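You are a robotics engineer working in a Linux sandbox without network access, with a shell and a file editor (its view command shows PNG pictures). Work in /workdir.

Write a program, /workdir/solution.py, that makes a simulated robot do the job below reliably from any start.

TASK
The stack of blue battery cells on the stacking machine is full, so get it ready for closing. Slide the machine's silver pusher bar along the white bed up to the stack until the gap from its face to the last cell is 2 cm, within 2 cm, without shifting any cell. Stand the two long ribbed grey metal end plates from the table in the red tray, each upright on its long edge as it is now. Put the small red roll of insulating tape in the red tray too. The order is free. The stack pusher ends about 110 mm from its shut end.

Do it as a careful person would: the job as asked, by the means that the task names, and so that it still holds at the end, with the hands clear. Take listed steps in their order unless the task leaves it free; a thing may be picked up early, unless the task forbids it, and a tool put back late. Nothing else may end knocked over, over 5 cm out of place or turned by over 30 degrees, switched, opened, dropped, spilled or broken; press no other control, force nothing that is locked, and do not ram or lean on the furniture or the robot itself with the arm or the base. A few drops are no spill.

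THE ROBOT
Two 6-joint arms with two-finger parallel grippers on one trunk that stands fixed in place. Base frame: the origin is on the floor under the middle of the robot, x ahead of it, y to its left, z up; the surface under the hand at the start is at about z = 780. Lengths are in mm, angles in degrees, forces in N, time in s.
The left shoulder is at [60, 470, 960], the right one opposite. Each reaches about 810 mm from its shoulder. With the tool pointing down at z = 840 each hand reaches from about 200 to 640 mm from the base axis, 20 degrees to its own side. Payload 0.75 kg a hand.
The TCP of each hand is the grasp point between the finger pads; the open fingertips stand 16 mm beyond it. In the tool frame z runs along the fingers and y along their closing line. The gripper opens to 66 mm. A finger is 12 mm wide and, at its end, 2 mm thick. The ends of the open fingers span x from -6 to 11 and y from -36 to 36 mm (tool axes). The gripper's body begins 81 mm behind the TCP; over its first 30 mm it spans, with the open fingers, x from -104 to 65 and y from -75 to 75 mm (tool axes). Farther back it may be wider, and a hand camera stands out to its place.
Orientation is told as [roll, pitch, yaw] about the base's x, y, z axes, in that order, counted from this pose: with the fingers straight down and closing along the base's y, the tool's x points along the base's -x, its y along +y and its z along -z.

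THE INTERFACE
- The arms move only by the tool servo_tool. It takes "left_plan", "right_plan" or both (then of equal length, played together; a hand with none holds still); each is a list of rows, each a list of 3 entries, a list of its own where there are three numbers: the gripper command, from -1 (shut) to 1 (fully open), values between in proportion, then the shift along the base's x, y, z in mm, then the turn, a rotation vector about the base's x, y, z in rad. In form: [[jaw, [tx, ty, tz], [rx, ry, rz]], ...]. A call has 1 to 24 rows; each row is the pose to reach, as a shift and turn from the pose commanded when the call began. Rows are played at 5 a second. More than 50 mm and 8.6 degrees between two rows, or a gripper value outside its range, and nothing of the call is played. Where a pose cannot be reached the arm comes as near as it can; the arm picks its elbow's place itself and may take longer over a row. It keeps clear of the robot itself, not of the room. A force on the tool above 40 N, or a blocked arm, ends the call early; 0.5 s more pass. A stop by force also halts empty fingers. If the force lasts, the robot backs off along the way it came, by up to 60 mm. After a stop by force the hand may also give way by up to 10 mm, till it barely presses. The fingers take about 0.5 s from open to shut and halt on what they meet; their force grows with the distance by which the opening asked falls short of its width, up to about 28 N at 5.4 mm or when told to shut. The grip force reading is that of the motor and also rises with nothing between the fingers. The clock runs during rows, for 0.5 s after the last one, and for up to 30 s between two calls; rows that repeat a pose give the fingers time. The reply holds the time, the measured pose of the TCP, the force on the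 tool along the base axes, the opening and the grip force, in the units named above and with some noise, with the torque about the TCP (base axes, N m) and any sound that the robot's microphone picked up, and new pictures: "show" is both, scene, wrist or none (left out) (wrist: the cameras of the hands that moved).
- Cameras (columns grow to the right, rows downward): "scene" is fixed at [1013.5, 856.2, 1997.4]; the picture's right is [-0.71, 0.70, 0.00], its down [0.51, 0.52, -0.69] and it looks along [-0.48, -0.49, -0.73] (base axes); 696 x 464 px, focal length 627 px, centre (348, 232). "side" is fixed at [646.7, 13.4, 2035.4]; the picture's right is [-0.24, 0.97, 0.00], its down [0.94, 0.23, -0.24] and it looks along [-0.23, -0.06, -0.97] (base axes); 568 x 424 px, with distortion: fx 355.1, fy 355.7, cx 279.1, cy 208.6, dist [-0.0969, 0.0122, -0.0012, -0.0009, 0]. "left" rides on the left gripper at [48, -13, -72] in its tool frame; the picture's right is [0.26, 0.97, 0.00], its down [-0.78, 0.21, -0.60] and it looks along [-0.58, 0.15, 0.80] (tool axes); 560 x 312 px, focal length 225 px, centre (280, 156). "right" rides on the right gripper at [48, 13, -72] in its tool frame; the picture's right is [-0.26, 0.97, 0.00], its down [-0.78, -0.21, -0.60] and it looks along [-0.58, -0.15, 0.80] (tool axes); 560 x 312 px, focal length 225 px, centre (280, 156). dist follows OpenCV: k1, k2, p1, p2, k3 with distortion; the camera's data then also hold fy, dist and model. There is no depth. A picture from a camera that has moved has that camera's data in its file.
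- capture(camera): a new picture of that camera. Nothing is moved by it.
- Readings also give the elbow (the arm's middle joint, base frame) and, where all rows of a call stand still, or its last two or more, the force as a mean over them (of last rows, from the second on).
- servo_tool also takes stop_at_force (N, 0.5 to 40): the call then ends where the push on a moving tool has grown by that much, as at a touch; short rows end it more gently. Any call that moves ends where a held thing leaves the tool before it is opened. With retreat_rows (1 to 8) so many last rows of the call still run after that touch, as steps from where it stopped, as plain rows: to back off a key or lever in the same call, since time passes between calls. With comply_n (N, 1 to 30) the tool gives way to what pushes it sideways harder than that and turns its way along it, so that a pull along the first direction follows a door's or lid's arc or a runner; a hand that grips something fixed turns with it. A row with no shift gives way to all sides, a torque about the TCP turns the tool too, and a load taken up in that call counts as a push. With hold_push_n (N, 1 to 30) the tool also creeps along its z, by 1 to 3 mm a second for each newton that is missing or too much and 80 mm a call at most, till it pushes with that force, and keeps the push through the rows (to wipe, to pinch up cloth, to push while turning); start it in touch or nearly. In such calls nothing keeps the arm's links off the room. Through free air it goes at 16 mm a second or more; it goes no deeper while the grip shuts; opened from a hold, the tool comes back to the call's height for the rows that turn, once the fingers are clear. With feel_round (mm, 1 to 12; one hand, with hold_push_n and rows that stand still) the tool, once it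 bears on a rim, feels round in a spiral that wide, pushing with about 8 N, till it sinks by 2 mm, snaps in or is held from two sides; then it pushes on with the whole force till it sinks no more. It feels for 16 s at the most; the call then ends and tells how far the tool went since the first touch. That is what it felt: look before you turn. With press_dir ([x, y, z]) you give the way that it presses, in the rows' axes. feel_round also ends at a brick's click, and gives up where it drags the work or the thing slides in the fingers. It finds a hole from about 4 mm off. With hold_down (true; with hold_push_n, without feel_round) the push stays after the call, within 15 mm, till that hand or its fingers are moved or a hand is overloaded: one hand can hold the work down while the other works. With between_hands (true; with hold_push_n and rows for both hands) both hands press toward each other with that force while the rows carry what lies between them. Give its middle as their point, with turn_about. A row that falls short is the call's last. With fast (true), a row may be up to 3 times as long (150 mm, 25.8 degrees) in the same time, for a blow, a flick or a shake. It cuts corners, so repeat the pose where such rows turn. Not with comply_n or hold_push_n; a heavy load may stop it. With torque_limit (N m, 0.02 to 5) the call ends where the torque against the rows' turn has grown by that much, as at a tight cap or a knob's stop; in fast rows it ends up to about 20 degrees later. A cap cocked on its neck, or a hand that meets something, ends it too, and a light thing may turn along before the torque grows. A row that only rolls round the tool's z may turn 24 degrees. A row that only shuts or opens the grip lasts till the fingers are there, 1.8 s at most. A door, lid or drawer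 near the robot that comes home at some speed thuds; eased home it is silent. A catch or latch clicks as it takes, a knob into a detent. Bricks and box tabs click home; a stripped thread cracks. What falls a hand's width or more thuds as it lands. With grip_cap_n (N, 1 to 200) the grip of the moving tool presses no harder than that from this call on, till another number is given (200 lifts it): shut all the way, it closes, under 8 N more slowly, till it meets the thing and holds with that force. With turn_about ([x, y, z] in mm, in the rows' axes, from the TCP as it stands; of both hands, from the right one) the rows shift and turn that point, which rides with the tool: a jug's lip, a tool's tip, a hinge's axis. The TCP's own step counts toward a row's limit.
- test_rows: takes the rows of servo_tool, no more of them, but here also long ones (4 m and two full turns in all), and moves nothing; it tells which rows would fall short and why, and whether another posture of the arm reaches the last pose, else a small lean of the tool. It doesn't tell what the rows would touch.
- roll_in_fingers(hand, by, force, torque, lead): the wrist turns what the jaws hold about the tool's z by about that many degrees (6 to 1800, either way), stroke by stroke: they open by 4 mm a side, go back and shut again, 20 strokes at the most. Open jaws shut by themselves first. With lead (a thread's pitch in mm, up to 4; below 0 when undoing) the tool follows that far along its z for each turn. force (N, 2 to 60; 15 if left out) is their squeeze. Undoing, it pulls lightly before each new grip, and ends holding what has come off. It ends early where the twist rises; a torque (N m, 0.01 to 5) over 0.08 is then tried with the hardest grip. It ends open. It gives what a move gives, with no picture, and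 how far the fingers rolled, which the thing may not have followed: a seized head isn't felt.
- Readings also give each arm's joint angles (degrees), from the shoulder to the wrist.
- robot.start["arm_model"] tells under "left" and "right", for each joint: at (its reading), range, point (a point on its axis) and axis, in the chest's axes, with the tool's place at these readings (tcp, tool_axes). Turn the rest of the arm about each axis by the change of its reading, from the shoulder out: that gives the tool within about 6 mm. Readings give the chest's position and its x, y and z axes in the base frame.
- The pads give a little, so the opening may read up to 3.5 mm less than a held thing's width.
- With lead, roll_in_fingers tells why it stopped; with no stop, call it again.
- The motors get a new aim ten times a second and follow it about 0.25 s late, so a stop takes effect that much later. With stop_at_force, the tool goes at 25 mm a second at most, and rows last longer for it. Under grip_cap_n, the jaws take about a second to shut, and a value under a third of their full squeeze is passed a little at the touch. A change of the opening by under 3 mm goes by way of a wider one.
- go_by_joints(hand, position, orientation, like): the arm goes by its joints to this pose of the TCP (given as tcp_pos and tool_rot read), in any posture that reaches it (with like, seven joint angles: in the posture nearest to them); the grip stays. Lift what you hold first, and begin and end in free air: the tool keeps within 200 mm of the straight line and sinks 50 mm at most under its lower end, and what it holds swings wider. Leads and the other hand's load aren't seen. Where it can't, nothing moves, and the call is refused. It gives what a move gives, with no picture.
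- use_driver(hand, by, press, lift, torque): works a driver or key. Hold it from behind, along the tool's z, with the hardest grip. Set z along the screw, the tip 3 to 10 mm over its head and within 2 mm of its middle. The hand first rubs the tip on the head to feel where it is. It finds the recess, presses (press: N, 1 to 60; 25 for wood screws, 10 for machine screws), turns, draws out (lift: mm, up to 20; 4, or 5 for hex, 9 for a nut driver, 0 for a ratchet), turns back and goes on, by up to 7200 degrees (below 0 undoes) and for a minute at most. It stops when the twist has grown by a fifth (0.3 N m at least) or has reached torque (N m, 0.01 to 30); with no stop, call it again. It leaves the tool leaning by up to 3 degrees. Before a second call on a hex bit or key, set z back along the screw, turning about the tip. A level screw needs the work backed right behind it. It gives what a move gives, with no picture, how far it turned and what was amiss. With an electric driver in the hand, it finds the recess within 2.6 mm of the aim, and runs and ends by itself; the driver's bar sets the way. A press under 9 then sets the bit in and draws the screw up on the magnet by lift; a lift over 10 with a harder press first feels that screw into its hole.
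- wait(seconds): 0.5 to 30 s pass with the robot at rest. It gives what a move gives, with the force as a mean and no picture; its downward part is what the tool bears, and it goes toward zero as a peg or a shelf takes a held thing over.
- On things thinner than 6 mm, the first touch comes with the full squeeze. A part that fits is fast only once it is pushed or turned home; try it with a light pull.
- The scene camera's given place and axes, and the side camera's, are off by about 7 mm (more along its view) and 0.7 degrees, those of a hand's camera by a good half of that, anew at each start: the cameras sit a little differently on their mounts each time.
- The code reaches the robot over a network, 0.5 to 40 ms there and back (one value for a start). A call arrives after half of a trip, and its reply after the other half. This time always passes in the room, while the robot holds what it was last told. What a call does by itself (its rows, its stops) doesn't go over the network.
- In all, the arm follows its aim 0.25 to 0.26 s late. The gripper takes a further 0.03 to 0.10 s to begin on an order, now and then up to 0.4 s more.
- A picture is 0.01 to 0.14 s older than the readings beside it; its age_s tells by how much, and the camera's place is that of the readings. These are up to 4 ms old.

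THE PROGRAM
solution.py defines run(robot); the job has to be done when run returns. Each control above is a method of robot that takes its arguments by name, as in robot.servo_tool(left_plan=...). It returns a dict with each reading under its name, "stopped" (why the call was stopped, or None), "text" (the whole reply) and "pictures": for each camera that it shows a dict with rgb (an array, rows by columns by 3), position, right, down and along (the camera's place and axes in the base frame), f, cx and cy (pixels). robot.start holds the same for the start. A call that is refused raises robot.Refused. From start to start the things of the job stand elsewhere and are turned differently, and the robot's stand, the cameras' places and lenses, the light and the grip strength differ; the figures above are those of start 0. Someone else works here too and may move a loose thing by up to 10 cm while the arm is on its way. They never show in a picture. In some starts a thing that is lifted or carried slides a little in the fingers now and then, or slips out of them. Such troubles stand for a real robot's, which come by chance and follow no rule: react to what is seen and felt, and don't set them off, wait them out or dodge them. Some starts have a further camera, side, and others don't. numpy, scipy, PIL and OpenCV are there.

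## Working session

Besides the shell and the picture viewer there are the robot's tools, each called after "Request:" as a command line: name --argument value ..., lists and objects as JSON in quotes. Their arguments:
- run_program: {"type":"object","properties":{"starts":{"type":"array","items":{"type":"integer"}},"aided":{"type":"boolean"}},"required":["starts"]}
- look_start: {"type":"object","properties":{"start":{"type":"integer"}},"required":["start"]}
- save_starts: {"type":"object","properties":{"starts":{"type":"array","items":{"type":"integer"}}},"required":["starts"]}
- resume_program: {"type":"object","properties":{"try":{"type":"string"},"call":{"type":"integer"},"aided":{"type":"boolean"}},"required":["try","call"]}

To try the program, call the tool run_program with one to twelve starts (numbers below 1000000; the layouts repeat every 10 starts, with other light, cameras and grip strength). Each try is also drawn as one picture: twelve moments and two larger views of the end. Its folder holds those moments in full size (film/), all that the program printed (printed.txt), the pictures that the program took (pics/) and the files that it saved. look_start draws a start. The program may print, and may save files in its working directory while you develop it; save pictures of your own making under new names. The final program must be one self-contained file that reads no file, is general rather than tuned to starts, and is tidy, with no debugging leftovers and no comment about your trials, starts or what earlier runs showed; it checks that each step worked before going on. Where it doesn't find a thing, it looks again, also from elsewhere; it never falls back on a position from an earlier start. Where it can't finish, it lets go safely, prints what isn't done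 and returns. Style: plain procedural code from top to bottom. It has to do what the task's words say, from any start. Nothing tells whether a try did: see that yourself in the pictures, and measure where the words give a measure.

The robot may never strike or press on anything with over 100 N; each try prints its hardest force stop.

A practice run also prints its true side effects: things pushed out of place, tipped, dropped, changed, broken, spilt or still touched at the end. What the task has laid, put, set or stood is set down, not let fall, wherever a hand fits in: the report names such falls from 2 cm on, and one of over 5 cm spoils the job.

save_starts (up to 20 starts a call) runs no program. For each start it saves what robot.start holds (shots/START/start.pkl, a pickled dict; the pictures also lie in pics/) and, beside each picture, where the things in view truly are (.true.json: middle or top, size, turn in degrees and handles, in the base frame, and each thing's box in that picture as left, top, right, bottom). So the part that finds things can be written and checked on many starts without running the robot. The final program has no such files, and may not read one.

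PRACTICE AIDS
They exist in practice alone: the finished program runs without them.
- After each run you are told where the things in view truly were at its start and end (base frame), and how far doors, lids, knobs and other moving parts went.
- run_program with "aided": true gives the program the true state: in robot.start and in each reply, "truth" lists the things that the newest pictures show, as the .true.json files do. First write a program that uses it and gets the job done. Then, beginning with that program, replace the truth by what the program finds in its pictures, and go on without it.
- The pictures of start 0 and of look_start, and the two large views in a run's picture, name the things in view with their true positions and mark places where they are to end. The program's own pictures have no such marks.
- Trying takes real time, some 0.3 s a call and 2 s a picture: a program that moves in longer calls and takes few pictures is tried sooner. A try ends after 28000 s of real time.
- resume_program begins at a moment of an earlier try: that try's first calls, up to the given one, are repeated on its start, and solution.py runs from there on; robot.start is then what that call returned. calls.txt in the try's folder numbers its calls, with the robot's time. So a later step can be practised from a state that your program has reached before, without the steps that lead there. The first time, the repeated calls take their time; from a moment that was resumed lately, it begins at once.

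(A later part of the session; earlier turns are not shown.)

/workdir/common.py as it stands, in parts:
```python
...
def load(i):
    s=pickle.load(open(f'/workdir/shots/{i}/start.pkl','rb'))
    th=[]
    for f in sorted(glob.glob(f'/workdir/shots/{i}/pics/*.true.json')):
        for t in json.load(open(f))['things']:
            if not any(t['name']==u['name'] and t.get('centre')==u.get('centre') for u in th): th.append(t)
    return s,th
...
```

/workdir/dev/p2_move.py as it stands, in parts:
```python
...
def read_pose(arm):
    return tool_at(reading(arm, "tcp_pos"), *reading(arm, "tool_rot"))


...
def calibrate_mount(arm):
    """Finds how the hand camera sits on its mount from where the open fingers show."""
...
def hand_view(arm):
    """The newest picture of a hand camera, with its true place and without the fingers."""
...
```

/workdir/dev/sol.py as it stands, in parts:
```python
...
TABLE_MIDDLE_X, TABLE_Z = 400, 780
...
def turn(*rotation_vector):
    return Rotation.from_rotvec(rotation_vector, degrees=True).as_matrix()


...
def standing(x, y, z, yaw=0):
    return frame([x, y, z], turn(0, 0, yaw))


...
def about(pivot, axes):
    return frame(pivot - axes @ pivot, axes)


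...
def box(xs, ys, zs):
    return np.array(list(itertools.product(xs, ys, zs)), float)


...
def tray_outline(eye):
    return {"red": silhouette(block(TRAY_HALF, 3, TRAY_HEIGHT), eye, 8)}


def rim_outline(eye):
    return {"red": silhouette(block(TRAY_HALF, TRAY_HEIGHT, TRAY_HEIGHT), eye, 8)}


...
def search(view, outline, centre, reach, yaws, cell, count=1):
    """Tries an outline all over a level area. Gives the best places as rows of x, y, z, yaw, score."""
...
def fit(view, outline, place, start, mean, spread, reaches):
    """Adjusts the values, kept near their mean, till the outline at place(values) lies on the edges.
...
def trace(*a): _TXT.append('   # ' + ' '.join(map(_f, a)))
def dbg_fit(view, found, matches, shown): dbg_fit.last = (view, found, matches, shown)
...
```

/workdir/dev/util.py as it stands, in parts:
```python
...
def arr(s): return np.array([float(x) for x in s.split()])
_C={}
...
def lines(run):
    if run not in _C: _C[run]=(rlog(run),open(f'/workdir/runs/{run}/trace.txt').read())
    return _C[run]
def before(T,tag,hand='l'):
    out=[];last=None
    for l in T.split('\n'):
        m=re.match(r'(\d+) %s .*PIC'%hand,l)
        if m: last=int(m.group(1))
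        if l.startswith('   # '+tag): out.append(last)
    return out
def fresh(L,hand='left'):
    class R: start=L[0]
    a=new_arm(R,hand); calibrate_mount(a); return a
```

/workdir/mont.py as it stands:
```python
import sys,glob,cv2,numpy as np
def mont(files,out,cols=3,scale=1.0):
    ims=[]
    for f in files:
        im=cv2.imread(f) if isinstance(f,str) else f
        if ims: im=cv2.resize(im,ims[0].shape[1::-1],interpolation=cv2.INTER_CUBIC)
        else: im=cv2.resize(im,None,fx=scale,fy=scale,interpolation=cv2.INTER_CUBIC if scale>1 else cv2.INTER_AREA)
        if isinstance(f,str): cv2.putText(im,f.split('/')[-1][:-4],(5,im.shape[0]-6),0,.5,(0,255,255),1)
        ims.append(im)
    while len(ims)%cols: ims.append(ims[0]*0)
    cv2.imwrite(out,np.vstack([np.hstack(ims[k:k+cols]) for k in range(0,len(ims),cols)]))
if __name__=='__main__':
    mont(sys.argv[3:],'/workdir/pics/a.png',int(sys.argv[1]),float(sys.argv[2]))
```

```bash
cd /workdir; cat dev/p4_push.py dev/p5_run.py dev/dbg.py; cat dev/brief.py dev/tr.sh dev/t22.py
```

```text
# ---------------------------------------------------------------- the pusher

def find_gap(arm, view):
    """The stack's pose and its gap to the pusher, if both show in a hand picture, else None."""
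    eye, pivot = view["pose"][:3, 3], true_pose(arm)[:3, 3]
    ahead = np.array([950, eye[1], arm["table"] + BED_HEIGHT])
    shift, score = sweep(view, stack_outline, standing(*ahead),
                         box(range(-60, 61, 20), range(-240, 91, 3), range(-42, 43, 3)))
    start = np.append(ahead + shift, np.zeros(4))
    values, match, shown = fit(
        view, stack_outline, lambda each: about(pivot, turn(*-each[4:])) @ standing(*each[:4]),
        start, [*start[:2], ahead[2], 0, 0, 0, 0], [40, 40, 2, 0.5, 1.5, 1.5, 1.5], (4, 3, 2, 2))
    trace("stack", shift, score, values, match, shown)  #DBG
    if score < 0.45 or match < 0.72:
        return None
    stack = standing(*values[:4])
    as_seen = about(pivot, turn(*-values[4:])) @ stack
    shift, score = sweep(view, pusher_outline, as_seen, box([0], range(0, 300, 2), range(-12, 13, 2)))
    shift, match, shown = fit(view, pusher_outline, lambda each: as_seen @ standing(*each),
                              shift, shift, [3, 10, 5], (3, 2))
    trace("pusher", shift, score, match, shown)  #DBG
    return (stack, shift[1]) if score > 0.72 and match > 0.45 and shown > 0.95 else None


def measure_gap(arm, world):
    """Looks into the machine, from one place along it after another, till the gap shows."""
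    for y in (*world["gap_at"], 180, 240, 120, 300, 60, 360):
        poses = [tool_at([x, y, TABLE_Z + 315], 0, -20, -15) for x in range(540, 300, -20)]
        travel(arm, next((pose for pose in poses if reachable(arm, pose, 25)), poses[-1]))
        found = find_gap(arm, look(arm))
        if found is not None:
            return found
    raise Trouble("the gap between the pusher and the stack is not in view")


def swung(arm, pose, way):
    """The pose turned about the shoulder so far that it moves that way along y."""
    x, y, _ = pose[:3, 3] - arm["shoulder"]
    angle = np.arcsin((y + way) / np.hypot(x, y)) - np.arctan2(y, x)
    return about(arm["shoulder"], turn(0, 0, np.degrees(angle))) @ pose


def push(arm, way):
    """Pushes along y by swinging the arm, which keeps the friction of its other joints out of it.

    The finger has to slide along the fin for that. Where it sticks, the arm stretches instead.
    """
    goal, sense = read_pose(arm)[1, 3] + way, np.sign(way)
    for _ in range(30):
        rest, ahead = (goal - read_pose(arm)[1, 3]) * sense, lead(arm) * sense
        if rest < 2:
            return
        if ahead[1] < 50:
            send(arm, swung(arm, arm["aim"], sense * np.clip(rest / 2, 3, 12)), 0.2)
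        elif ahead[0] > 0:
            send(arm, standing(-5 * sense, 0, 0) @ arm["aim"], 0.2)
        else:
            break
    raise Trouble("the pusher does not slide")


def close_pusher(arm, world):
    """One stroke at sliding the pusher by its fin. Tells whether the gap was right already."""
    if arm["table"] is None:
        survey_tray(arm, world)
    stack, gap = measure_gap(arm, world)
    way = max(WANTED_GAP - gap, -LONGEST_STROKE)
    if abs(way) < 9:
        return True
    end = standing(*apply(stack, PUSHER_FIN + [0, gap + way, 0]))
    start = tool_at(swung(arm, end, -way)[:3, 3], 0, -45, heading(stack[:, 0]))
    move(arm, standing(-15, 0, 70) @ start)
    if creep(arm, start, 20) > 8:
        raise Trouble("the fingers met something on the way down to the pusher")
    try:
        thickness = set_jaws(arm, 0, grip_cap_n=10)
        if not 2 < thickness < 10:
            raise Trouble("the pusher's fin is not between the fingers")
        set_jaws(arm, thickness + 2 * FIN_PLAY, grip_cap_n=200)
        world["gap_at"] = [stack[1, 3] + 15 + (gap + way) / 2]
        push(arm, way + FIN_PLAY * np.sign(way))
    finally:
        play(arm, swung(arm, arm["aim"], -lead(arm)[1]), 0.2)
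        set_jaws(arm, min(FULL_OPENING, reading(arm, "opening") + 4))
        play(arm, standing(-15, 0, 80) @ arm["aim"], 0.3)
    return False


# ---------------------------------------------------------------- the job

def attempt(action, arm, *more):
    """Gives the action's result and None, or None and what went wrong."""
    try:
        return action(arm, *more), None
    except (Trouble, arm["robot"].Refused) as error:
        trace("TROUBLE", action.__name__, str(error))  #DBG
        return None, str(error)


def run(robot):
    left, right = new_arm(robot, "left"), new_arm(robot, "right")
    world = {"scene_tray": None, "plate_side": None, "tape_set_down": False, "plate_lanes": [], "gap_at": []}
    calibrate_mount(left)
    calibrate_mount(right)
    for name, step, arm, tries in (("putting the tape in the tray", stow_tape, right, 10),
                                   ("standing the end plates in the tray", stow_plate, left, 12),
                                   ("sliding the pusher up to the stack", close_pusher, left, 9)):
        for _ in range(tries):
            done, trouble = attempt(step, arm, world)
            if done:
                break
            attempt(put_back, arm)
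        else:
            print(f"Not done: {name} ({trouble or 'it could not be confirmed'}).")
        attempt(park, arm)


# ---- development wrapper
import pickle as _pk, traceback as _tb
np.set_printoptions(precision=1, suppress=True, linewidth=200)
_LOG, _TXT = [], []
def _f(a):
    if isinstance(a, (float, np.floating)): return '%.2f' % a
    if isinstance(a, np.ndarray): return '[' + ' '.join(('%.2f' if abs(x) < 1 else '%.1f') % x for x in a.ravel()) + ']'
    return str(a)
def trace(*a): _TXT.append('   # ' + ' '.join(map(_f, a)))
def dbg_fit(view, found, matches, shown): dbg_fit.last = (view, found, matches, shown)
class _Robot:
    def __init__(s, r): s.r = r; s.start = r.start; s.Refused = r.Refused; s.keep('start', {}, r.start)
    def keep(s, name, k, r):
        q = dict(r); q['pictures'] = {c: dict(p, rgb=cv2.imencode('.png', p['rgb'])[1]) for c, p in (r.get('pictures') or {}).items()}
        _LOG.append((name, k, q))
    def __getattr__(s, name):
        def call(**k):
            r = getattr(s.r, name)(**k); s.keep(name, k, r)
            h = 'left' if 'left_plan' in k else 'right' if 'right_plan' in k else None
            t = f'{len(_LOG)-1} '
            if h:
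                p = np.array(r[h + '_tcp_pos'])
                t += f"{h[0]} t{r['clock']:.0f} d{_f(np.array(k[h+'_plan'][-1][1]).round())} p{_f(p)} r{_f(np.array(r[h+'_tool_rot']))} F{np.round(r[h+'_wrist_force']).astype(int)} o{r[h+'_opening']}".replace('.00', '').replace('.0 ', ' ')
                if r.get('pictures'):
                    t += ' PIC'
                    tt = [u for u in r.get('truth', []) if u['name'] in ('ribbed end plate', 'insulating tape')]
                    if tt:
                        u = min(tt, key=lambda u: np.linalg.norm(p - u['centre'])); t += f" TRUE {u['name'][-5:]} {u['centre']} {u['yaw']} {u['tilt']}"
                    t += ''.join(f" PUSH {u['now']}" for u in r.get('truth', []) if u['name'] == 'stack pusher' and p[0] > 390 and p[2] > 950)
                t += ' '.join(' !' + l for l in r['text'].split('\n') if not l.startswith(('left_', 'right_', 'chest', 'clock', 'left joints', 'right joints', 'stops so far')))
            else: t += name + ' ' + str(k)
            _TXT.append(t)
            return r
        return call
_run = run
def run(robot):
    try: _run(_Robot(robot))
    except Exception: _TXT.append(_tb.format_exc()); print(_TXT[-1][-600:])
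    finally:
        _pk.dump(_LOG, open('log.pkl', 'wb')); open('trace.txt', 'w').write('\n'.join(_TXT) + '\n')
import sys,glob,re
for g in sys.argv[1:]:
  for run in sorted(glob.glob('/workdir/runs/'+g)):
    T=open(run+'/trace.txt').read().split('\n'); o=[]; n=0; last=None; gaps=[]; true=None
    for l in T:
        m=re.match(r'(\d+) ',l)
        if m: n=m.group(1)
        if 'TROUBLE' in l and 'staged' not in l:
            t=re.sub(r'the \w+ arm was stopped: stopped in row \d+ \(\w+ hand\): ','',l.split('TROUBLE')[1]).split(';')[0][:100]
            o.append('again' if t==last else f'\n   {n}:'+t); last=t
        elif 'passed its limit' in l: o.append(f'\n   {n}:FORCE')
        if '# pinch' in l or '# flank' in l: o.append(f'\n   {n}:'+l.strip(' #'))
        if 'PUSH' in l: true=l.split('PUSH')[1].split()[0]
        if '# pusher' in l and float(l.split()[-3])>0.72: gaps.append(f'{l.split()[3]}/{true}')
        if 'Error' in l: o.append(l)
    print(run.split('/')[-1],*gaps,*o)
#!/bin/bash
# compact trace of the newest run
r=${1:-$(ls -t /workdir/runs | head -1)}; echo $r
grep 'PIC\|TROUBLE\|flank\|pinch\|!stop\|Error' /workdir/runs/$r/trace.txt | sed 's/ l t[0-9]* d\[0 0 0\]//; s/PIC TRUE plate//; s/\.0\b//g; s/ PUSH.*//' | cut -c1-150 | head -${2:-70}
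from util import *
L,T=lines(sys.argv[1])
ims=[np.ascontiguousarray(L[int(i)]['pictures']['left']['rgb'][...,::-1]) for i in sys.argv[2:]]
mont(ims,'/workdir/pics/a.png',2,1.3)
```

```bash
cd /workdir; cat dev/util.py dev/ed.py; grep -n 'stowed\|TROUBLE\|plate?\|calibrate' runs/029_start719/trace.txt | cut -c1-200 | tail -40
```

```text
import sys; sys.path[:0]=['/workdir','/workdir/dev']
from common import rlog
from mont import mont
import sol, numpy as np, cv2, re, glob
from sol import *
def arr(s): return np.array([float(x) for x in s.split()])
_C={}
_A={}
def armat(run,i,hand='left'):
    L,T=lines(run)
    c=[k for k in before(T,'calibrate '+hand,hand[0])+(before(T,'tray [') if hand=='left' else []) if k<=i]
    key=(run,hand,max(c))
    if key not in _A:
        a=fresh(L,hand); seen=arr(re.findall(r'scene tray \[(.*?)\]',T)[0])
        for k in sorted(c)[::-1]:
            a['reply']=L[k]
            if a['mount'] is None: calibrate_mount(a)
            if calibrate_on_tray(a,seen): break
        _A[key]=a; sol._TXT.clear()
    return dict(_A[key],reply=L[i])
def zoom(v,box,s):
    x0,y0,x1,y1=box
    im=cv2.resize(v['rgb'][y0:y1,x0:x1,::-1],None,fx=s,fy=s,interpolation=cv2.INTER_CUBIC)
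    return im, (lambda P: ((project(v,np.array(P,float))+0.5-[x0,y0])*s))
def seg(im,f,edges,col=(0,255,255)):
    for a,b in f(edges): cv2.line(im,tuple(a.round().astype(int).tolist()),tuple(b.round().astype(int).tolist()),col,1)
def truth_of(r,name): return [u for u in r.get('truth',[]) if u['name']==name]
def lines(run):
    if run not in _C: _C[run]=(rlog(run),open(f'/workdir/runs/{run}/trace.txt').read())
    return _C[run]
def before(T,tag,hand='l'):
    out=[];last=None
    for l in T.split('\n'):
        m=re.match(r'(\d+) %s .*PIC'%hand,l)
        if m: last=int(m.group(1))
        if l.startswith('   # '+tag): out.append(last)
    return out
def fresh(L,hand='left'):
    class R: start=L[0]
    a=new_arm(R,hand); calibrate_mount(a); return a
import os; os.chdir('/workdir')
def sub(f,old,new,cnt=1):
    p=open(f).read(); assert p.count(old)>=1,(f,old); open(f,'w').write(p.replace(old,new) if cnt==0 else p.replace(old,new,cnt))
def between(f,a,b,new):
    p=open(f).read(); i=p.index(a); j=p.index(b,i) if b else len(p); open(f,'w').write(p[:i]+new+p[j:])
P1,P2,P3,P4,P5='dev/p1_base.py','dev/p2_move.py','dev/p3_job.py','dev/p4_push.py','dev/p5_run.py'
24:   # calibrate right [405.3 -14.4 779.8 20.3 0.74 1.8 2.2] 0.99 0.91 23
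49:   # TROUBLE stow_tape the tape has moved
57:   # calibrate right [404.9 -14.5 779.6 20.3 0.69 1.9 2.2] 1.00 0.87 23
121:   # calibrate right [405.1 -14.8 779.9 20.3 0.59 1.8 2.1] 1.00 0.85 16
134:   # calibrate left [403.6 -4.9 782.3 20.3 2.9 -0.69 2.0] 0.94 0.73 2
138:   # stowed 0
141:   # plate? [350.0 360.0 782.3 260.0 0.90] [351.9 351.6 778.6 260.7 -1.3 -0.37 0.00] 1.00 1.00 0.00
142:   # plate? [270.0 390.0 782.3 94.0 0.85] [268.4 384.1 778.9 94.7 -1.1 0.22 -0.00] 0.99 1.00 0.00
147:   # plate? [352.9 354.6 782.3 -99.3 0.57] [353.0 351.8 780.6 -98.9 -1.2 0.04 -0.00] 0.96 0.65 0.00
231:   # calibrate left [405.0 -12.7 782.5 20.3 1.9 -0.93 2.0] 0.98 0.71 24
235:   # plate? [401.0 9.3 782.5 200.3 0.57] [402.8 8.5 781.5 199.7 -0.21 -0.35 0.00] 0.99 0.69 0.00
236:   # plate? [449.0 27.3 782.5 200.3 0.41] [450.6 26.3 781.9 199.8 -0.09 -0.24 0.00] 0.78 0.51 0.00
237:   # stowed [5.3 20.7 3.0] 0
240:   # plate? [274.0 388.0 782.5 94.0 0.91] [272.5 382.4 779.2 94.6 -0.88 0.22 -0.00] 0.99 1.00 0.00
245:   # plate? [272.5 387.4 782.5 95.6 0.57] [273.2 385.4 781.5 95.3 -1.0 -0.02 0.00] 0.91 0.65 0.00
320:   # calibrate left [436.3 -91.6 777.1 20.2 -7.0 -5.6 3.4] 0.90 0.62 19
327:   # plate? [426.3 -21.6 777.1 200.2 0.47] [422.5 -19.4 778.9 200.4 0.45 0.53 -0.00] 0.82 0.70 0.00
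328:   # plate? [440.3 -17.6 777.1 200.2 0.36] [433.5 -16.1 778.6 200.2 0.48 0.32 0.00] 0.80 0.70 0.00
329:   # stowed [12.0 72.6 5.9] 0
340:   # TROUBLE stow_plate an end plate is not found
349:   # calibrate left [403.4 -6.2 779.6 20.3 3.1 -0.84 2.0] 0.96 0.70 17
353:   # plate? [401.4 13.8 779.6 200.3 0.64] [402.1 12.1 778.7 199.8 -0.40 -0.14 0.00] 1.00 0.73 0.00
354:   # plate? [379.4 61.8 779.6 20.3 0.54] [381.6 60.9 779.4 19.5 -0.13 0.04 0.00] 0.95 0.65 0.00
355:   # plate? [351.4 -4.2 779.6 198.3 0.50] [351.8 -4.1 779.9 199.8 -0.13 0.15 -0.00] 0.73 0.76 0.00
356:   # plate? [449.4 31.8 779.6 200.3 0.49] [449.6 30.4 779.4 199.8 -0.19 -0.03 0.00] 0.83 0.61 0.00
357:   # stowed [5.2 17.6 3.1] [2.8 70.5 3.8] 0
```

```bash
cd /workdir; grep -n 'tape\|TROUBLE' runs/029_start714/trace.txt | cut -c1-220 | head -50
```

```text
23:19 r t25 d[0 0 0] p[275.3 9.1 996.4] r[0 -9.6 61.7] F[-3 -7  0] o66.0 PIC TRUE  tape [337.0, -216.0, 789.0] 175.0 0
29:   # tape [559.2 230.3 784.1 0.00 0.48] [558.2 226.2 783.7 -0.00 0.27 -0.40 0.00] 0.61 1.00
30:   # tape [433.2 312.3 780.1 0.00 0.47] [436.2 314.2 780.1 0.00 0.08 0.08 0.00] 0.47 1.00
31:   # tape [383.2 318.3 780.1 0.00 0.42] [382.5 320.6 780.2 0.00 -0.06 -0.00 -0.00] 0.39 1.00
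32:   # tape [501.2 180.3 830.1 0.00 0.47] [504.8 176.0 830.1 0.00 0.07 0.01 0.01] 0.25 1.00
33:   # tape [401.2 248.3 830.1 0.00 0.44] [404.0 251.3 830.2 -0.00 0.01 0.09 0.00] 0.36 1.00
34:   # tape [487.2 176.3 830.1 0.00 0.42] [484.9 177.7 830.0 0.00 0.05 -0.06 -0.00] 0.50 1.00
36:   # scene tape [312.0 -268.0 780.0 0.00 0.90]
37:   # scene tape [312.0 -268.0 780.0 0.00 0.91]
39:24 r t29 d[0 0 0] p[254.5 -271.9 976.5] r[4.7 22.2 36.5] F[12 10 -1] o66.0 PIC TRUE  tape [337.0, -216.0, 789.0] 175.0 0
40:   # tape [328.0 -208.0 780.1 0.00 0.98] [328.1 -207.5 779.8 -0.00 -0.02 -0.09 -0.00] 1.00 1.00
41:   # tape way -1 20 13.01
44:27 r t33 d[0 0 0] p[312 -189.8 859.6] r[6.5 -19.1 42.2] F[2 1 8] o33.6 PIC TRUE  tape [303.0, -280.0, 789.0] 164.0 0
45:   # tape [336.1 -199.5 780.1 0.00 0.23] [336.1 -199.5 780.1 0.00 0.00 0.00 0.00] 0.00 1.00
46:   # tape [332.1 -223.5 780.1 0.00 0.20] [332.1 -223.5 780.1 0.00 0.00 0.00 0.00] 0.00 1.00
47:   # tape [344.1 -211.5 780.1 0.00 0.10] [344.1 -211.5 780.1 0.00 0.00 0.00 0.00] 0.00 1.00
48:   # tape [312.1 -207.5 830.1 0.00 0.17] [312.1 -207.5 830.1 0.00 0.00 0.00 0.00] 0.00 0.83
49:   # tape [312.1 -223.5 830.1 0.00 0.07] [312.1 -223.5 830.1 0.00 0.00 0.00 0.00] 0.00 0.89
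50:   # tape [326.1 -191.5 830.1 0.00 0.06] [326.1 -191.5 830.1 0.00 0.00 0.00 0.00] 0.00 0.72
51:   # TROUBLE stow_tape the tape has moved
58:32 r t37 d[0 0 0] p[278.1 7.3 996.6] r[6 -8.4 59.4] F[-10 -22  -8] o65.5 PIC TRUE  tape [303.0, -280.0, 789.0] 164.0 0
71:   # tape [514.2 82.8 779.9 0.00 0.48] [513.6 83.1 779.6 -0.00 0.04 -0.32 -0.00] 0.53 1.00
72:   # tape [530.2 226.8 779.9 0.00 0.46] [528.5 223.8 779.4 0.00 0.06 -0.50 0.00] 0.53 1.00
73:   # tape [476.2 302.8 775.9 0.00 0.41] [477.3 306.3 776.0 0.00 -0.03 0.10 -0.00] 0.31 1.00
74:   # tape [526.2 208.8 825.9 0.00 0.48] [521.1 206.2 825.8 -0.00 0.01 0.00 0.00] 0.67 1.00
75:   # tape [522.2 176.8 825.9 0.00 0.46] [518.1 179.7 826.0 0.00 -0.01 0.11 -0.01] 0.61 1.00
76:   # tape [434.2 184.8 825.9 0.00 0.46] [435.0 179.3 825.9 0.00 -0.02 0.03 0.01] 0.36 1.00
78:   # scene tape [274.0 -338.0 780.0 0.00 0.89]
79:   # scene tape [274.0 -338.0 780.0 0.00 0.91]
81:41 r t46 d[0 0 0] p[216.2 -337.1 979.7] r[2.2 24.4 29.8] F[11  9  0] o65.5 PIC TRUE  tape [303.0, -280.0, 789.0] 164.0 0
82:   # tape [300.0 -258.0 775.9 0.00 0.98] [299.0 -258.8 776.5 0.00 -0.30 0.17 -0.00] 1.00 1.00
83:   # tape way -1 20 12.05
86:44 r t50 d[0 0 0] p[284.1 -240.3 857.3] r[3.8 -16.6 39.4] F[2 2 9] o34.0 PIC TRUE  tape [303.0, -280.0, 789.0] 164.0 0
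87:   # tape [311.0 -242.8 775.9 0.00 0.34] [306.4 -240.2 775.8 0.00 -0.01 -0.02 -0.00] 0.06 1.00
88:   # tape [283.0 -244.8 775.9 0.00 0.15] [280.6 -243.5 775.9 -0.01 -0.01 0.00 0.00] 0.17 0.81
89:   # tape [283.0 -274.8 775.9 0.00 0.11] [283.8 -272.4 775.9 -0.00 -0.01 0.00 -0.00] 0.09 0.64
90:   # tape [285.0 -248.8 825.9 0.00 0.27] [287.6 -249.6 825.9 0.00 0.00 0.00 -0.00] 0.10 0.81
91:   # tape [305.0 -270.8 825.9 0.00 0.16] [306.4 -269.5 825.9 -0.01 0.01 0.00 -0.00] 0.14 0.58
92:   # tape [315.0 -246.8 825.9 0.00 0.06] [315.0 -246.8 825.9 0.00 0.00 0.00 0.00] 0.00 0.44
93:   # TROUBLE stow_tape the tape has moved
100:49 r t54 d[0 0 0] p[275.5 7.7 996.6] r[3.1 -5.6 59.9] F[-10 -24  -8] o65.7 PIC TRUE  tape [303.0, -280.0, 789.0] 164.0 0
106:   # tape [556.8 227.1 784.5 0.00 0.52] [554.7 226.7 784.0 -0.00 0.26 -0.38 -0.00] 0.72 1.00
107:   # tape [430.8 311.1 780.5 0.00 0.49] [434.9 314.5 780.5 -0.00 0.06 0.11 0.00] 0.42 1.00
108:   # tape [318.8 57.1 780.5 0.00 0.43] [319.2 58.9 780.2 0.00 0.09 -0.03 -0.00] 0.33 1.00
109:   # tape [492.8 183.1 830.5 0.00 0.50] [493.4 184.1 830.3 -0.00 0.10 -0.28 -0.00] 0.47 1.00
110:   # tape [400.8 249.1 830.5 0.00 0.43] [404.2 252.3 830.6 0.00 -0.00 0.10 0.00] 0.36 1.00
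111:   # tape [506.8 181.1 830.5 0.00 0.42] [505.9 177.0 830.2 -0.00 0.27 -0.17 0.00] 0.39 1.00
113:   # scene tape [274.0 -338.0 780.0 0.00 0.89]
114:   # scene tape [274.0 -336.0 780.0 0.00 0.91]
116:54 r t58 d[0 0 0] p[215.7 -335.3 980.2] r[5.2 21.5 29.9] F[11  9  0] o65.7 PIC TRUE  tape [303.0, -280.0, 789.0] 164.0 0
```

```bash
cd /workdir/dev; cat > t40.py <<'EOF'
import re,glob,numpy as np,os
for run in sorted(glob.glob('/workdir/runs/0[12]*')):
    f=run+'/trace.txt'
    if not os.path.exists(f): continue
    T=open(f).read()
    rows=re.findall(r'calibrate (\w+) \[(.*?)\] (\S+) (\S+) (\d+)',T)
    if len(rows)<3: continue
    V=np.array([[float(x) for x in r[1].split()] for r in rows]); M=np.array([[float(r[2]),float(r[3])] for r in rows])
    med=np.median(V[:,:2],0); d=np.linalg.norm(V[:,:2]-med,axis=1)
    print(run.split('/')[-1],' '.join(f'{r[0][0]}{x:.0f}' + ('' if m[0]>=.84 and m[1]>=.6 else 'x')+(f'({m[0]},{m[1]})' if x>15 or m[0]<.9 else '') for r,x,m in zip(rows,d,M)))
EOF
python3 t40.py
```

```text
010_start28 r5 r5 r5 l1 l0 l0 l0 l0 l0 l1 l1 l0
010_start29 r4 r4 l5 l1 l4
010_start46 r10 r9 l3 l2 l1(0.88,0.91)
010_start47 r6 r7 l2 l2 l1
010_start53 r19(1.0,0.81) r19(1.0,0.85) l1 l0 l1
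010_start60 r3 r3 l1 l1 l1
010_start71 r6 r5 l2 l2 l0
010_start82 r3 r2 r2 l2 l3 l2
011_start100 r4 r3 r3 l3 l3 l3
011_start101 r4 r4 l2 l1 l0
011_start102 r3 r2 l2 l1 l0
011_start103 l1 l0 l0
011_start104 r17(1.0,0.74) r17(1.0,0.73) l1 l1 l2x(0.83,0.91) l1
011_start105 r6 r4 l1 l2 l1(0.84,0.9)
011_start106 r8 r8 l3 l4 l1
011_start107 r6 r6 l1 l1 l0(0.85,0.85)
011_start108 r4 r3 r2 l7 l4 l2
011_start109 r5 r5 l0 l2 l1
011_start112 r4 r5 l0 l1 l0
011_start118 r5 r5 l1 l1 l0
015_start103 r19(1.0,0.83) r19(1.0,0.86) l1 l0 l1
015_start310 r5 r4 l0 l0 l2
015_start321 r4 r4 l1 l2 l1 l0
015_start332 r5 r4 l1 l1 l1 l0 l0
015_start343 r20(1.0,0.84) r20(1.0,0.84) l1 l0 l1
015_start354 r7 r7x r7 l8 l7 l6
015_start365 r5 r7 l1 l1 l2
015_start376 r5 r4 r4 l5 l4 l4
015_start387 r6 r6 l0 l1 l0
015_start398 r7 r7 l1 l0 l1 l0
015_start409 r3 r4 l1 l2 l1 l2
015_start413 r21(1.0,0.79) r21(0.98,0.82) l2 l0 l2 l0
016_start500 r5 r5 r1 l0 l1 l1 l0 l1 l0 l0 l1 l1
016_start501 r6 r5 r6 r4 r6 r6 r5 l1 l1 l1 l1 l0 l1 l1 l1 l1
016_start502 r6 r6 r7 l1 l1 l0 l0 l0 l0 l0 l1 l0
016_start503 r20(1.0,0.8) r19(1.0,0.83) r20(1.0,0.81) l0 l1 l1 l0 l1 l1 l0 l0 l1
016_start504 r9 r8 r8 l8 l7 l7 l7 l4 l1 l0 l0 l0
016_start506 r8 r7 r8 r8 r8 r8 r9 l1 l1 l0 l1 l0 l0 l0 l1 l1
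016_start508 r6 r6 r7 r7 r6 r7 r6 l1 l2 l2 l0 l1 l1 l1 l0 l2
016_start509 r8 r7 r7 l3 l7 l3 l7(0.85,0.61) l3(0.87,0.64) l4 l4 l5 l5
017_start500 r11 r11 l11 l9 l9 l8 l1 l1 l1 l0 l0 l1 l1 l2
017_start502 r8 r6 l2 l0 l0 l1 l1 l1
017_start503 r1 r0 r0 l21(1.0,0.82)
017_start504 r14 r14 r14 l1 l1 l0 l0 l0 l1 l0 l0 l0 l0 l1 l1
017_start506 r7 r8 l1 l1 l0 l0 l0 l0 l0 l0 l0 l1 l0 l1
025_start610 r1 r1x r4 l1 l2 l1
025_start621 r7 r6 l0 l1 l1
025_start632 r6 r6 l0 l1 l0
025_start643 r0 r0 r0 r0 r0 r0 r0 l20(1.0,0.92) l20(1.0,0.88) l18(0.99,0.92)
025_start654 r6 r9x r9 l7 l6 l5
025_start665 r1 r1 r1x r2 l5 l5 l5
025_start676 r12 r10 l1 l1 l1 l1
025_start687 r4 r5 l1 l1 l0
025_start698 r5 r5 l1 l0 l1
025_start709 r2 r2 l2 l2 l1
026_start715 r8 r8 l1 l2 l4x(0.83,0.9) l2
026_start719 r8 r7 l2 l1 l3 l5 l3
029_start713 r15 r15 l1 l1 l1
029_start714 r2 r1 r33(0.87,0.92) r1 r0x r3 l15 l14 l14
029_start719 r0 r0 r0 l10 l2 l83(0.9,0.62) l8
```

```bash
cd /workdir/dev; cat > t41.py <<'EOF'
from util import *
ims=[]
for run,i,h in (('029_start719',None,'left'),('029_start714',32,'right')):
    L,T=lines(run)
    ks=before(T,'calibrate '+h,h[0]); print(ks)
    i=i or ks[2]
    a=fresh(L,h); a['reply']=L[i]
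    seen=arr(re.findall(r'scene tray \[(.*?)\]',T)[-1])
    view, pivot = hand_view(dict(a, skew=np.zeros(3))), read_pose(a)[:3, 3]
    middle, fits = [*seen[:2], TABLE_Z], []
    for skew in box((-5, -2.5, 0, 2.5, 5), (-5, -2.5, 0, 2.5, 5), [0]):
        skewed = dict(view, pose=about(pivot, turn(*skew)) @ view["pose"])
        found = search(skewed, rim_outline, middle, 70, seen[3] + np.arange(-9, 10, 3), 6)[0]
        f=fit(view, rim_outline, lambda each: about(pivot, turn(*-each[4:])) @ standing(*each[:4]),
                        [*found[:4], *skew], [*middle, seen[3], 0, 0, 0], [40, 40, 4, 0.7, 4, 4, 3],
                        (12, 8, 5, 3, 2, 2))
        fits.append((*f,sol.dbg_fit.last))
    fits.sort(key=lambda e:-e[1]); print(seen)
    for f in fits[::3]: print(f[0],round(f[1],2),round(f[2],2))
    v,found,m,s=fits[0][3]
    im=cv2.resize(np.ascontiguousarray(v['rgb'][...,::-1]),None,fx=1.6,fy=1.6)
    for p,mm,ss in zip(found,m,s):
        if ss: cv2.circle(im,tuple((p*1.6).astype(int).tolist()),2,(0,255,0) if mm else (255,0,0),-1)
    ims.append(im)
    print([u for u in L[i].get('truth',[]) if 'tray' in u['name']])
mont(ims,'/workdir/pics/a.png',1,1)
EOF
python3 t41.py
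```

```text
[77, 142, 200, 216]
[401.4 -39.3 785.2  20.4]
[403.4  -5.5 782.7  20.3   2.9  -0.7   1.8] 0.9 0.71
[403.2  -5.6 782.6  20.3   2.8  -0.7   1.8] 0.9 0.71
[403.4  -5.5 782.6  20.3   2.9  -0.7   1.8] 0.9 0.71
[403.4  -5.5 782.7  20.3   2.8  -0.7   1.8] 0.9 0.71
[403.2  -5.4 782.5  20.3   2.9  -0.7   1.8] 0.9 0.71
[403.4  -5.6 782.7  20.3   2.8  -0.7   1.8] 0.9 0.71
[436.4 -91.8 776.8  20.2  -7.   -5.6   3.3] 0.87 0.64
[419.2 -50.8 779.1  20.3  -3.   -3.2   2.3] 0.71 0.71
[419.2 -50.4 779.2  20.3  -2.9  -3.2   2.3] 0.71 0.71
[{'name': 'reject tray', 'centre': [406.0, -17.0, 805.0], 'size': [330.0, 200.0, 50.0], 'yaw': 20.0, 'tilt': 0, 'foot_top_z': [780.0, 830.0]}]
[19, 32, 36, 49, 102, 106]
[393.  141.5 788.6 177.2]
[406.3 160.8 780.9 177.1  -2.1  -5.7   1.5] 1.0 0.6
[406.3 160.8 780.6 177.1  -2.2  -5.7   1.5] 1.0 0.6
[406.2 160.7 780.5 177.1  -2.2  -5.7   1.6] 1.0 0.6
[406.1 160.6 780.5 177.1  -2.2  -5.6   1.6] 1.0 0.6
[412.2 131.2 779.6 177.2  -6.1  -7.1  -0. ] 0.95 0.6
[450.7 158.8 781.  177.1  -2.1  -5.4   1.8] 0.67 0.7
[391.2 137.4 781.5 177.   -3.8  -1.4   3. ] 0.6 0.58
[391.1 137.4 781.6 177.   -3.8  -1.4   3.1] 0.58 0.58
[382.7 166.6 781.2 176.9  -0.    0.7   4.4] 0.55 0.58
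[{'name': 'reject tray', 'centre': [410.0, 167.0, 805.0], 'size': [330.0, 200.0, 50.0], 'yaw': -3.0, 'tilt': 0, 'foot_top_z': [780.0, 830.0]}]
```

View /workdir/pics/a.png

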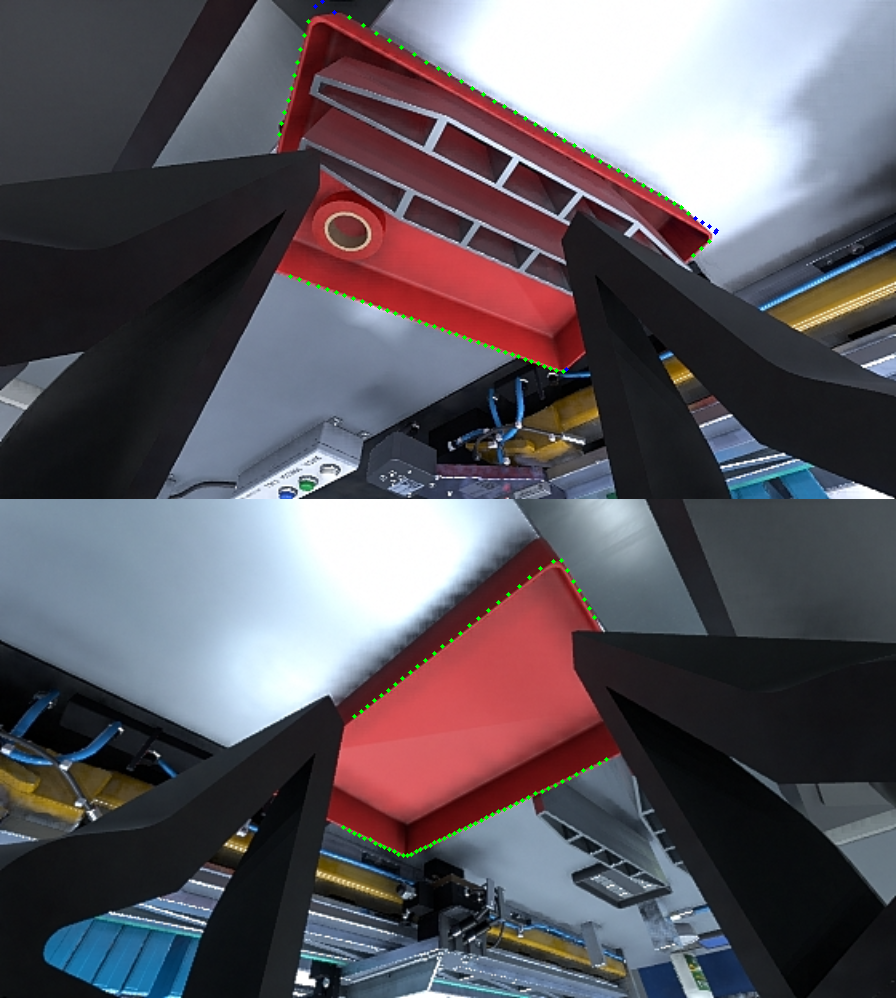

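```bash
cd /workdir/dev; cat > t42.py <<'EOF'
from util import *
import pickle,os
# collect calibration pictures
out=[]
for run in sorted(glob.glob('/workdir/runs/0[12]*')):
    run=run.split('/')[-1]
    if run[:3] not in ('010','011','015','016','025','026','029') or not os.path.exists(f'/workdir/runs/{run}/trace.txt'): continue
    try: L,T=lines(run)
    except Exception as e: print(run,e); continue
    last=None; seen=None; done=set()
    arms={}
    for l in T.split('\n'):
        m=re.match(r'(\d+) [lr] .*PIC',l)
        if m: last=int(m.group(1))
        m=re.search(r'scene tray \[(.*?)\]',l)
        if m: seen=arr(m.group(1))
        m=re.search(r'# calibrate (\w+) ',l)
        if m and seen is not None:
            h=m.group(1)
            if h not in arms: arms[h]=fresh(L,h)
            a=dict(arms[h],reply=L[last],robot=None)
            if a['mount'] is None: calibrate_mount(a)
            if a['mount'] is None: continue
            out.append((run,last,a,seen))
    import util; util._C.clear()
print(len(out)); pickle.dump(out,open('cal.pkl','wb'))
EOF
time python3 t42.py; ls -la cal.pkl
```

```text
379
-rw-r--r-- 1 agent agent 200184756 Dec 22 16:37 cal.pkl
real	1m12.308s
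user	1m5.723s
sys	0m6.188s
```

```bash
cd /workdir/dev; cat > t43.py <<'EOF'
from util import *
import pickle,os
from multiprocessing import Pool
cv2.setNumThreads(1)
D=pickle.load(open('cal.pkl','rb'))
def both(eye): return {"red": np.vstack([rim_outline(eye)["red"], tray_outline(eye)["red"]])}
def one(k):
    run,i,a,seen=D[k]
    view, pivot = hand_view(dict(a, skew=np.zeros(3))), read_pose(a)[:3, 3]
    middle, fits = [*seen[:2], TABLE_Z], []
    pl=lambda each: about(pivot, turn(*-each[4:])) @ standing(*each[:4])
    for skew in box((-5, -2.5, 0, 2.5, 5), (-5, -2.5, 0, 2.5, 5), [0]):
        skewed = dict(view, pose=about(pivot, turn(*skew)) @ view["pose"])
        found = search(skewed, rim_outline, middle, 70, seen[3] + np.arange(-9, 10, 3), 6)[0]
        f=fit(view, rim_outline, pl,[*found[:4], *skew], [*middle, seen[3], 0, 0, 0], [40, 40, 4, 0.7, 4, 4, 3],(12, 8, 5, 3, 2, 2))
        if any(np.abs(f[0]-g[0]).max()<1 for g in fits): continue
        g=fit(view, tray_outline, pl,f[0], f[0], [0.01]*7,(2,))
        fits.append((*f,g[1],g[2]))
    return run,i,a['hand'],fits
R=Pool(2).map(one,range(len(D)),4)
pickle.dump(R,open('calres.pkl','wb'))
EOF
time OMP_NUM_THREADS=1 OPENBLAS_NUM_THREADS=1 python3 t43.py
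cat > t44.py <<'EOF'
import pickle,numpy as np
np.set_printoptions(precision=1,suppress=True,linewidth=200)
R=pickle.load(open('calres.pkl','rb'))
old=[];new=[];sil=[]
for run,i,h,F in R:
    b=max(F,key=lambda f:f[1]); n=max(F,key=lambda f:f[1]+f[3])
    o=[f for f in F if np.linalg.norm((f[0]-n[0])[:2])>12]
    mo=n[1]-max([f[1] for f in o],default=0); mn=(n[1]+n[3]-max([f[1]+f[3] for f in o],default=0))/2
    sil.append(n[3])
    if mo<0.1 or mn<0.1 or n[3]<0.75:
        s=max(o,key=lambda f:f[1],default=n)
        print(run,i,h[0],n[0],'%.2f %.2f %.2f |'%(n[1],n[3],n[2]),s[0],'%.2f %.2f %.2f'%(s[1],s[3],s[2]))
print(np.percentile(sil,[0,1,5,25,50])*100)
EOF
python3 t44.py | tail -50
```

```text
010_start46 47 r [372.4  40.2 779.2 172.7   0.2  -1.1   0.8] 0.99 0.68 0.61 | [350.9  43.2 779.9 172.7   0.3  -1.    0.9] 0.72 0.47 0.63
010_start46 171 l [368.6  48.6 780.1 172.9  -0.6  -2.5  -2.1] 0.86 0.66 0.91 | [399.2  46.  780.1 172.9  -0.7  -5.4  -1.7] 0.66 0.58 0.92
010_start60 4 r [395.7 104.6 779.3 172.2   0.6  -0.6  -1.5] 0.99 0.96 0.70 | [398.7  82.8 777.5 172.2  -3.   -1.6  -2. ] 0.92 0.55 0.74
011_start104 4 r [410.  103.4 780.6 172.8  -1.6  -5.7   0.5] 1.00 0.63 0.74 | [410.1  88.7 780.5 172.8  -3.9  -5.8   0.2] 0.88 0.51 0.74
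011_start104 171 l [413.8 121.9 780.8 173.5  -0.8   0.4   0.7] 0.82 0.82 0.91 | [411.4  89.4 781.8 173.5  -1.1   0.1   1.1] 0.77 0.76 0.79
011_start105 57 l [418.3  60.8 779.1 175.8  -2.1   2.    2. ] 0.95 0.70 0.90 | [365.   63.9 778.5 175.8  -2.4   1.3   1.9] 0.80 0.80 0.70
011_start105 115 l [417.2  60.2 779.2 175.8  -2.2   2.1   2.1] 0.93 0.71 0.90 | [429.7  58.1 778.  175.8  -2.6   1.    2. ] 0.77 0.70 0.90
011_start105 173 l [417.   59.1 778.8 175.8  -2.6   2.3   1.9] 0.84 0.63 0.90 | [447.4  67.3 779.5 175.7  -0.3  -7.2   2.6] 0.69 0.51 0.92
011_start106 4 r [373.1  40.2 779.3 173.    0.2  -0.9   1. ] 0.99 0.62 0.72 | [349.6  43.  779.5 172.9   0.2  -0.7   1. ] 0.72 0.43 0.76
011_start106 51 r [373.2  40.4 779.9 173.    0.4  -0.9   0.9] 0.97 0.64 0.65 | [348.9  43.4 779.9 172.9   0.4  -0.6   1. ] 0.69 0.39 0.68
011_start107 179 l [399.5  53.  779.4 165.8  -1.4   2.3   2.7] 0.84 0.85 0.86 | [389.7  19.1 777.4 165.8  -2.1   3.    2.1] 0.75 0.75 0.77
011_start118 3 r [383.8  61.4 780.9  23.   -2.9  -3.3   5.6] 1.00 0.95 0.92 | [370.8  55.1 780.9  23.   -3.5  -2.2   5.6] 0.95 0.90 0.83
015_start343 50 l [386.8  87.7 778.5   8.9   1.9   1.7  -6.6] 0.99 0.99 0.91 | [335.1  78.1 778.3   8.9   1.6   1.3  -6.7] 0.90 0.90 0.65
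015_start365 4 r [415.1  57.6 781.  174.7  -2.    0.1  -0. ] 1.00 0.76 0.67 | [418.8  45.5 781.5 174.7  -3.7  -0.7  -0.8] 0.94 0.62 0.67
015_start376 4 r [377.6  43.6 779.1 172.6   1.8  -1.1  -0.2] 0.98 0.56 0.73 | [350.6  47.3 779.9 172.6   2.   -1.1  -0.2] 0.75 0.37 0.70
015_start376 17 r [377.4  44.  779.1 172.6   1.9  -1.1  -0.2] 0.99 0.56 0.73 | [348.7  48.  779.6 172.6   2.   -1.   -0.1] 0.76 0.37 0.70
015_start376 60 r [377.5  43.9 779.2 172.6   1.9  -1.1  -0.2] 0.99 0.57 0.69 | [352.4  47.  779.6 172.6   1.9  -1.2  -0.2] 0.78 0.37 0.68
015_start387 4 r [402.9  45.4 778.2 164.4   1.3  -0.8  -0.7] 1.00 0.61 0.68 | [452.2  33.1 779.7 164.4   1.7  -1.   -0.8] 0.73 0.34 0.72
015_start387 51 r [403.5  45.  779.2 164.4   1.3  -1.1  -0.8] 0.98 0.54 0.68 | [428.6  38.7 779.6 164.4   1.5  -1.2  -0.8] 0.77 0.35 0.70
015_start409 58 l [400.6  27.4 780.1  19.2   2.   -0.5   1.4] 0.99 0.55 0.72 | [400.6  27.4 780.1  19.2   2.   -0.5   1.4] 0.99 0.55 0.72
015_start409 88 l [399.7  29.1 779.   19.2   2.2  -0.4   1.3] 0.99 0.64 0.73 | [399.7  29.1 779.   19.2   2.2  -0.4   1.3] 0.99 0.64 0.73
015_start409 150 l [400.2  25.1 780.1  19.2   1.4  -0.5   1.3] 0.98 0.73 0.71 | [400.2  25.1 780.1  19.2   1.4  -0.5   1.3] 0.98 0.73 0.71
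015_start409 213 l [399.6  28.1 780.   19.2   2.   -0.5   1.2] 0.98 0.60 0.73 | [360.1  13.9 780.3  19.2   2.   -0.9   1.3] 0.71 0.43 0.69
016_start509 90 l [401.   24.6 780.7  18.3   2.2  -0.9   0.5] 0.98 0.65 0.66 | [401.   24.6 780.7  18.3   2.2  -0.9   0.5] 0.98 0.65 0.66
016_start509 209 l [399.4  20.5 781.4  18.3   1.1  -0.8   0.5] 0.85 0.68 0.61 | [433.   -9.3 778.3  18.3  -4.1  -2.9   0.8] 0.77 0.50 0.58
025_start610 4 r [392.9 106.7 780.  172.9   0.   -0.4  -0.8] 1.00 0.93 0.62 | [395.3  82.3 777.6 173.   -3.7  -1.3  -1.4] 0.93 0.54 0.62
025_start610 60 r [395.2 109.8 778.9 172.9   0.9   0.   -0.6] 0.99 0.94 0.91 | [371.6 117.1 778.8 172.9   2.4   1.8  -0.3] 0.93 0.68 0.91
025_start665 4 r [414.5  57.4 780.4 175.1  -2.3   0.    0.3] 1.00 0.68 0.62 | [414.5  57.4 780.4 175.1  -2.3   0.    0.3] 1.00 0.68 0.62
025_start665 71 r [415.1  58.  781.  175.1  -2.2  -0.1   0.3] 1.00 0.70 0.58 | [465.2  48.4 778.  175.3  -4.1  -4.5  -3.3] 0.71 0.64 0.61
025_start665 75 r [412.8  59.5 780.8 175.1  -1.8  -0.3  -0. ] 0.97 0.89 0.93 | [397.8  62.6 778.9 175.1  -0.9   1.3   0. ] 0.91 0.75 0.91
025_start665 200 l [419.3  56.6 778.  175.   -3.    2.    1.2] 0.90 0.73 0.90 | [416.7  21.3 778.2 175.1  -3.3   2.    0.8] 0.72 0.56 0.78
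025_start676 4 r [374.   38.5 781.  172.9   0.2  -1.1   0.7] 1.00 0.66 0.66 | [348.6  40.1 780.1 172.9  -0.2  -1.3   0.6] 0.71 0.40 0.64
025_start676 48 r [373.5  40.6 781.8 172.9   0.7  -1.    0.7] 1.00 0.70 0.61 | [348.1  42.1 780.2 172.8   0.1  -1.    0.8] 0.72 0.47 0.61
026_start715 68 l [423.2  17.  779.2 175.9  -2.4   2.2   1.7] 0.99 0.92 0.93 | [411.7  20.7 780.7 175.9  -1.5   3.    1.8] 0.93 0.75 0.91
026_start715 135 l [423.9  15.9 779.1 175.9  -2.6   2.2   1.6] 0.96 0.90 0.92 | [412.   20.1 781.2 175.9  -1.5   2.8   1.8] 0.89 0.74 0.88
026_start715 196 l [424.7  20.1 782.  175.9  -1.4   1.6   1.8] 0.82 0.68 0.91 | [411.2  17.4 779.4 175.9  -2.4   3.2   1.6] 0.72 0.57 0.86
026_start719 72 l [406.6  -7.3 782.5  20.3   2.5  -1.3   2.3] 0.94 0.56 0.73 | [435.2 -40.3 778.9  20.3  -2.7  -2.3   1.9] 0.57 0.44 0.73
026_start719 160 l [403.7  -7.9 781.9  20.3   2.6  -0.7   2. ] 0.95 0.54 0.73 | [403.7  -7.9 781.9  20.3   2.6  -0.7   2. ] 0.95 0.54 0.73
026_start719 183 l [403.   -5.2 781.4  20.3   2.9  -0.6   2.1] 0.93 0.52 0.74 | [359.3 -20.9 781.2  20.3   3.   -0.6   2. ] 0.77 0.42 0.71
026_start719 206 l [405.5 -12.7 781.8  20.3   1.8  -1.    2.2] 0.99 0.59 0.75 | [362.  -25.7 779.7  20.3   2.4  -0.4   2. ] 0.79 0.76 0.72
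026_start719 229 l [403.4 -22.1 779.6  20.3   0.5  -0.4   1.2] 0.70 0.90 0.75 | [403.2  -5.7 781.4  20.3   2.8  -0.7   2.1] 0.95 0.54 0.76
029_start714 19 r [407.4 158.8 780.1 176.8  -1.6  -5.9   1.2] 1.00 0.98 0.63 | [411.  129.8 777.  176.9  -5.8  -7.    0.6] 0.91 0.54 0.62
029_start714 36 r [403.5 162.6 776.7 176.8   4.1  -3.8   2. ] 0.90 0.57 0.87 | [374.7 161.2 775.9 176.8   2.8  -4.2   2.1] 0.88 0.41 0.92
029_start714 102 r [407.2 160.2 781.2 177.1  -2.3  -5.8   1.5] 1.00 0.98 0.57 | [411.9 133.6 779.8 177.2  -6.   -7.1   0.1] 0.95 0.62 0.58
029_start714 106 r [408.6 156.9 776.4 177.1   1.1  -6.1   2. ] 0.97 0.92 0.89 | [375.8 161.5 775.5 177.1   2.6  -4.2   2.1] 0.89 0.34 0.92
029_start719 77 l [405.   -6.  780.8  20.3   3.   -1.    2.2] 0.94 0.54 0.73 | [397.9 -57.7 777.4  20.5  -4.1   1.2  -1.9] 0.59 0.46 0.73
029_start719 142 l [405.5 -12.7 782.5  20.3   1.9  -1.    2. ] 0.97 0.53 0.72 | [403.  -26.3 779.6  20.3   0.   -0.2   0.8] 0.61 0.76 0.72
029_start719 200 l [403.4  -5.5 782.7  20.3   2.9  -0.7   1.8] 0.90 0.50 0.71 | [436.4 -91.8 776.8  20.2  -7.   -5.6   3.3] 0.87 0.53 0.64
029_start719 216 l [401.9 -68.2 780.4  20.5  -6.1   0.7  -2.1] 0.83 0.60 0.58 | [404.4  -6.9 780.4  20.3   2.9  -1.    2. ] 0.95 0.48 0.70
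[50.  54.1 62.7 90.8 96.4]
real	2m14.221s
user	4m22.727s
sys	0m0.745s
```

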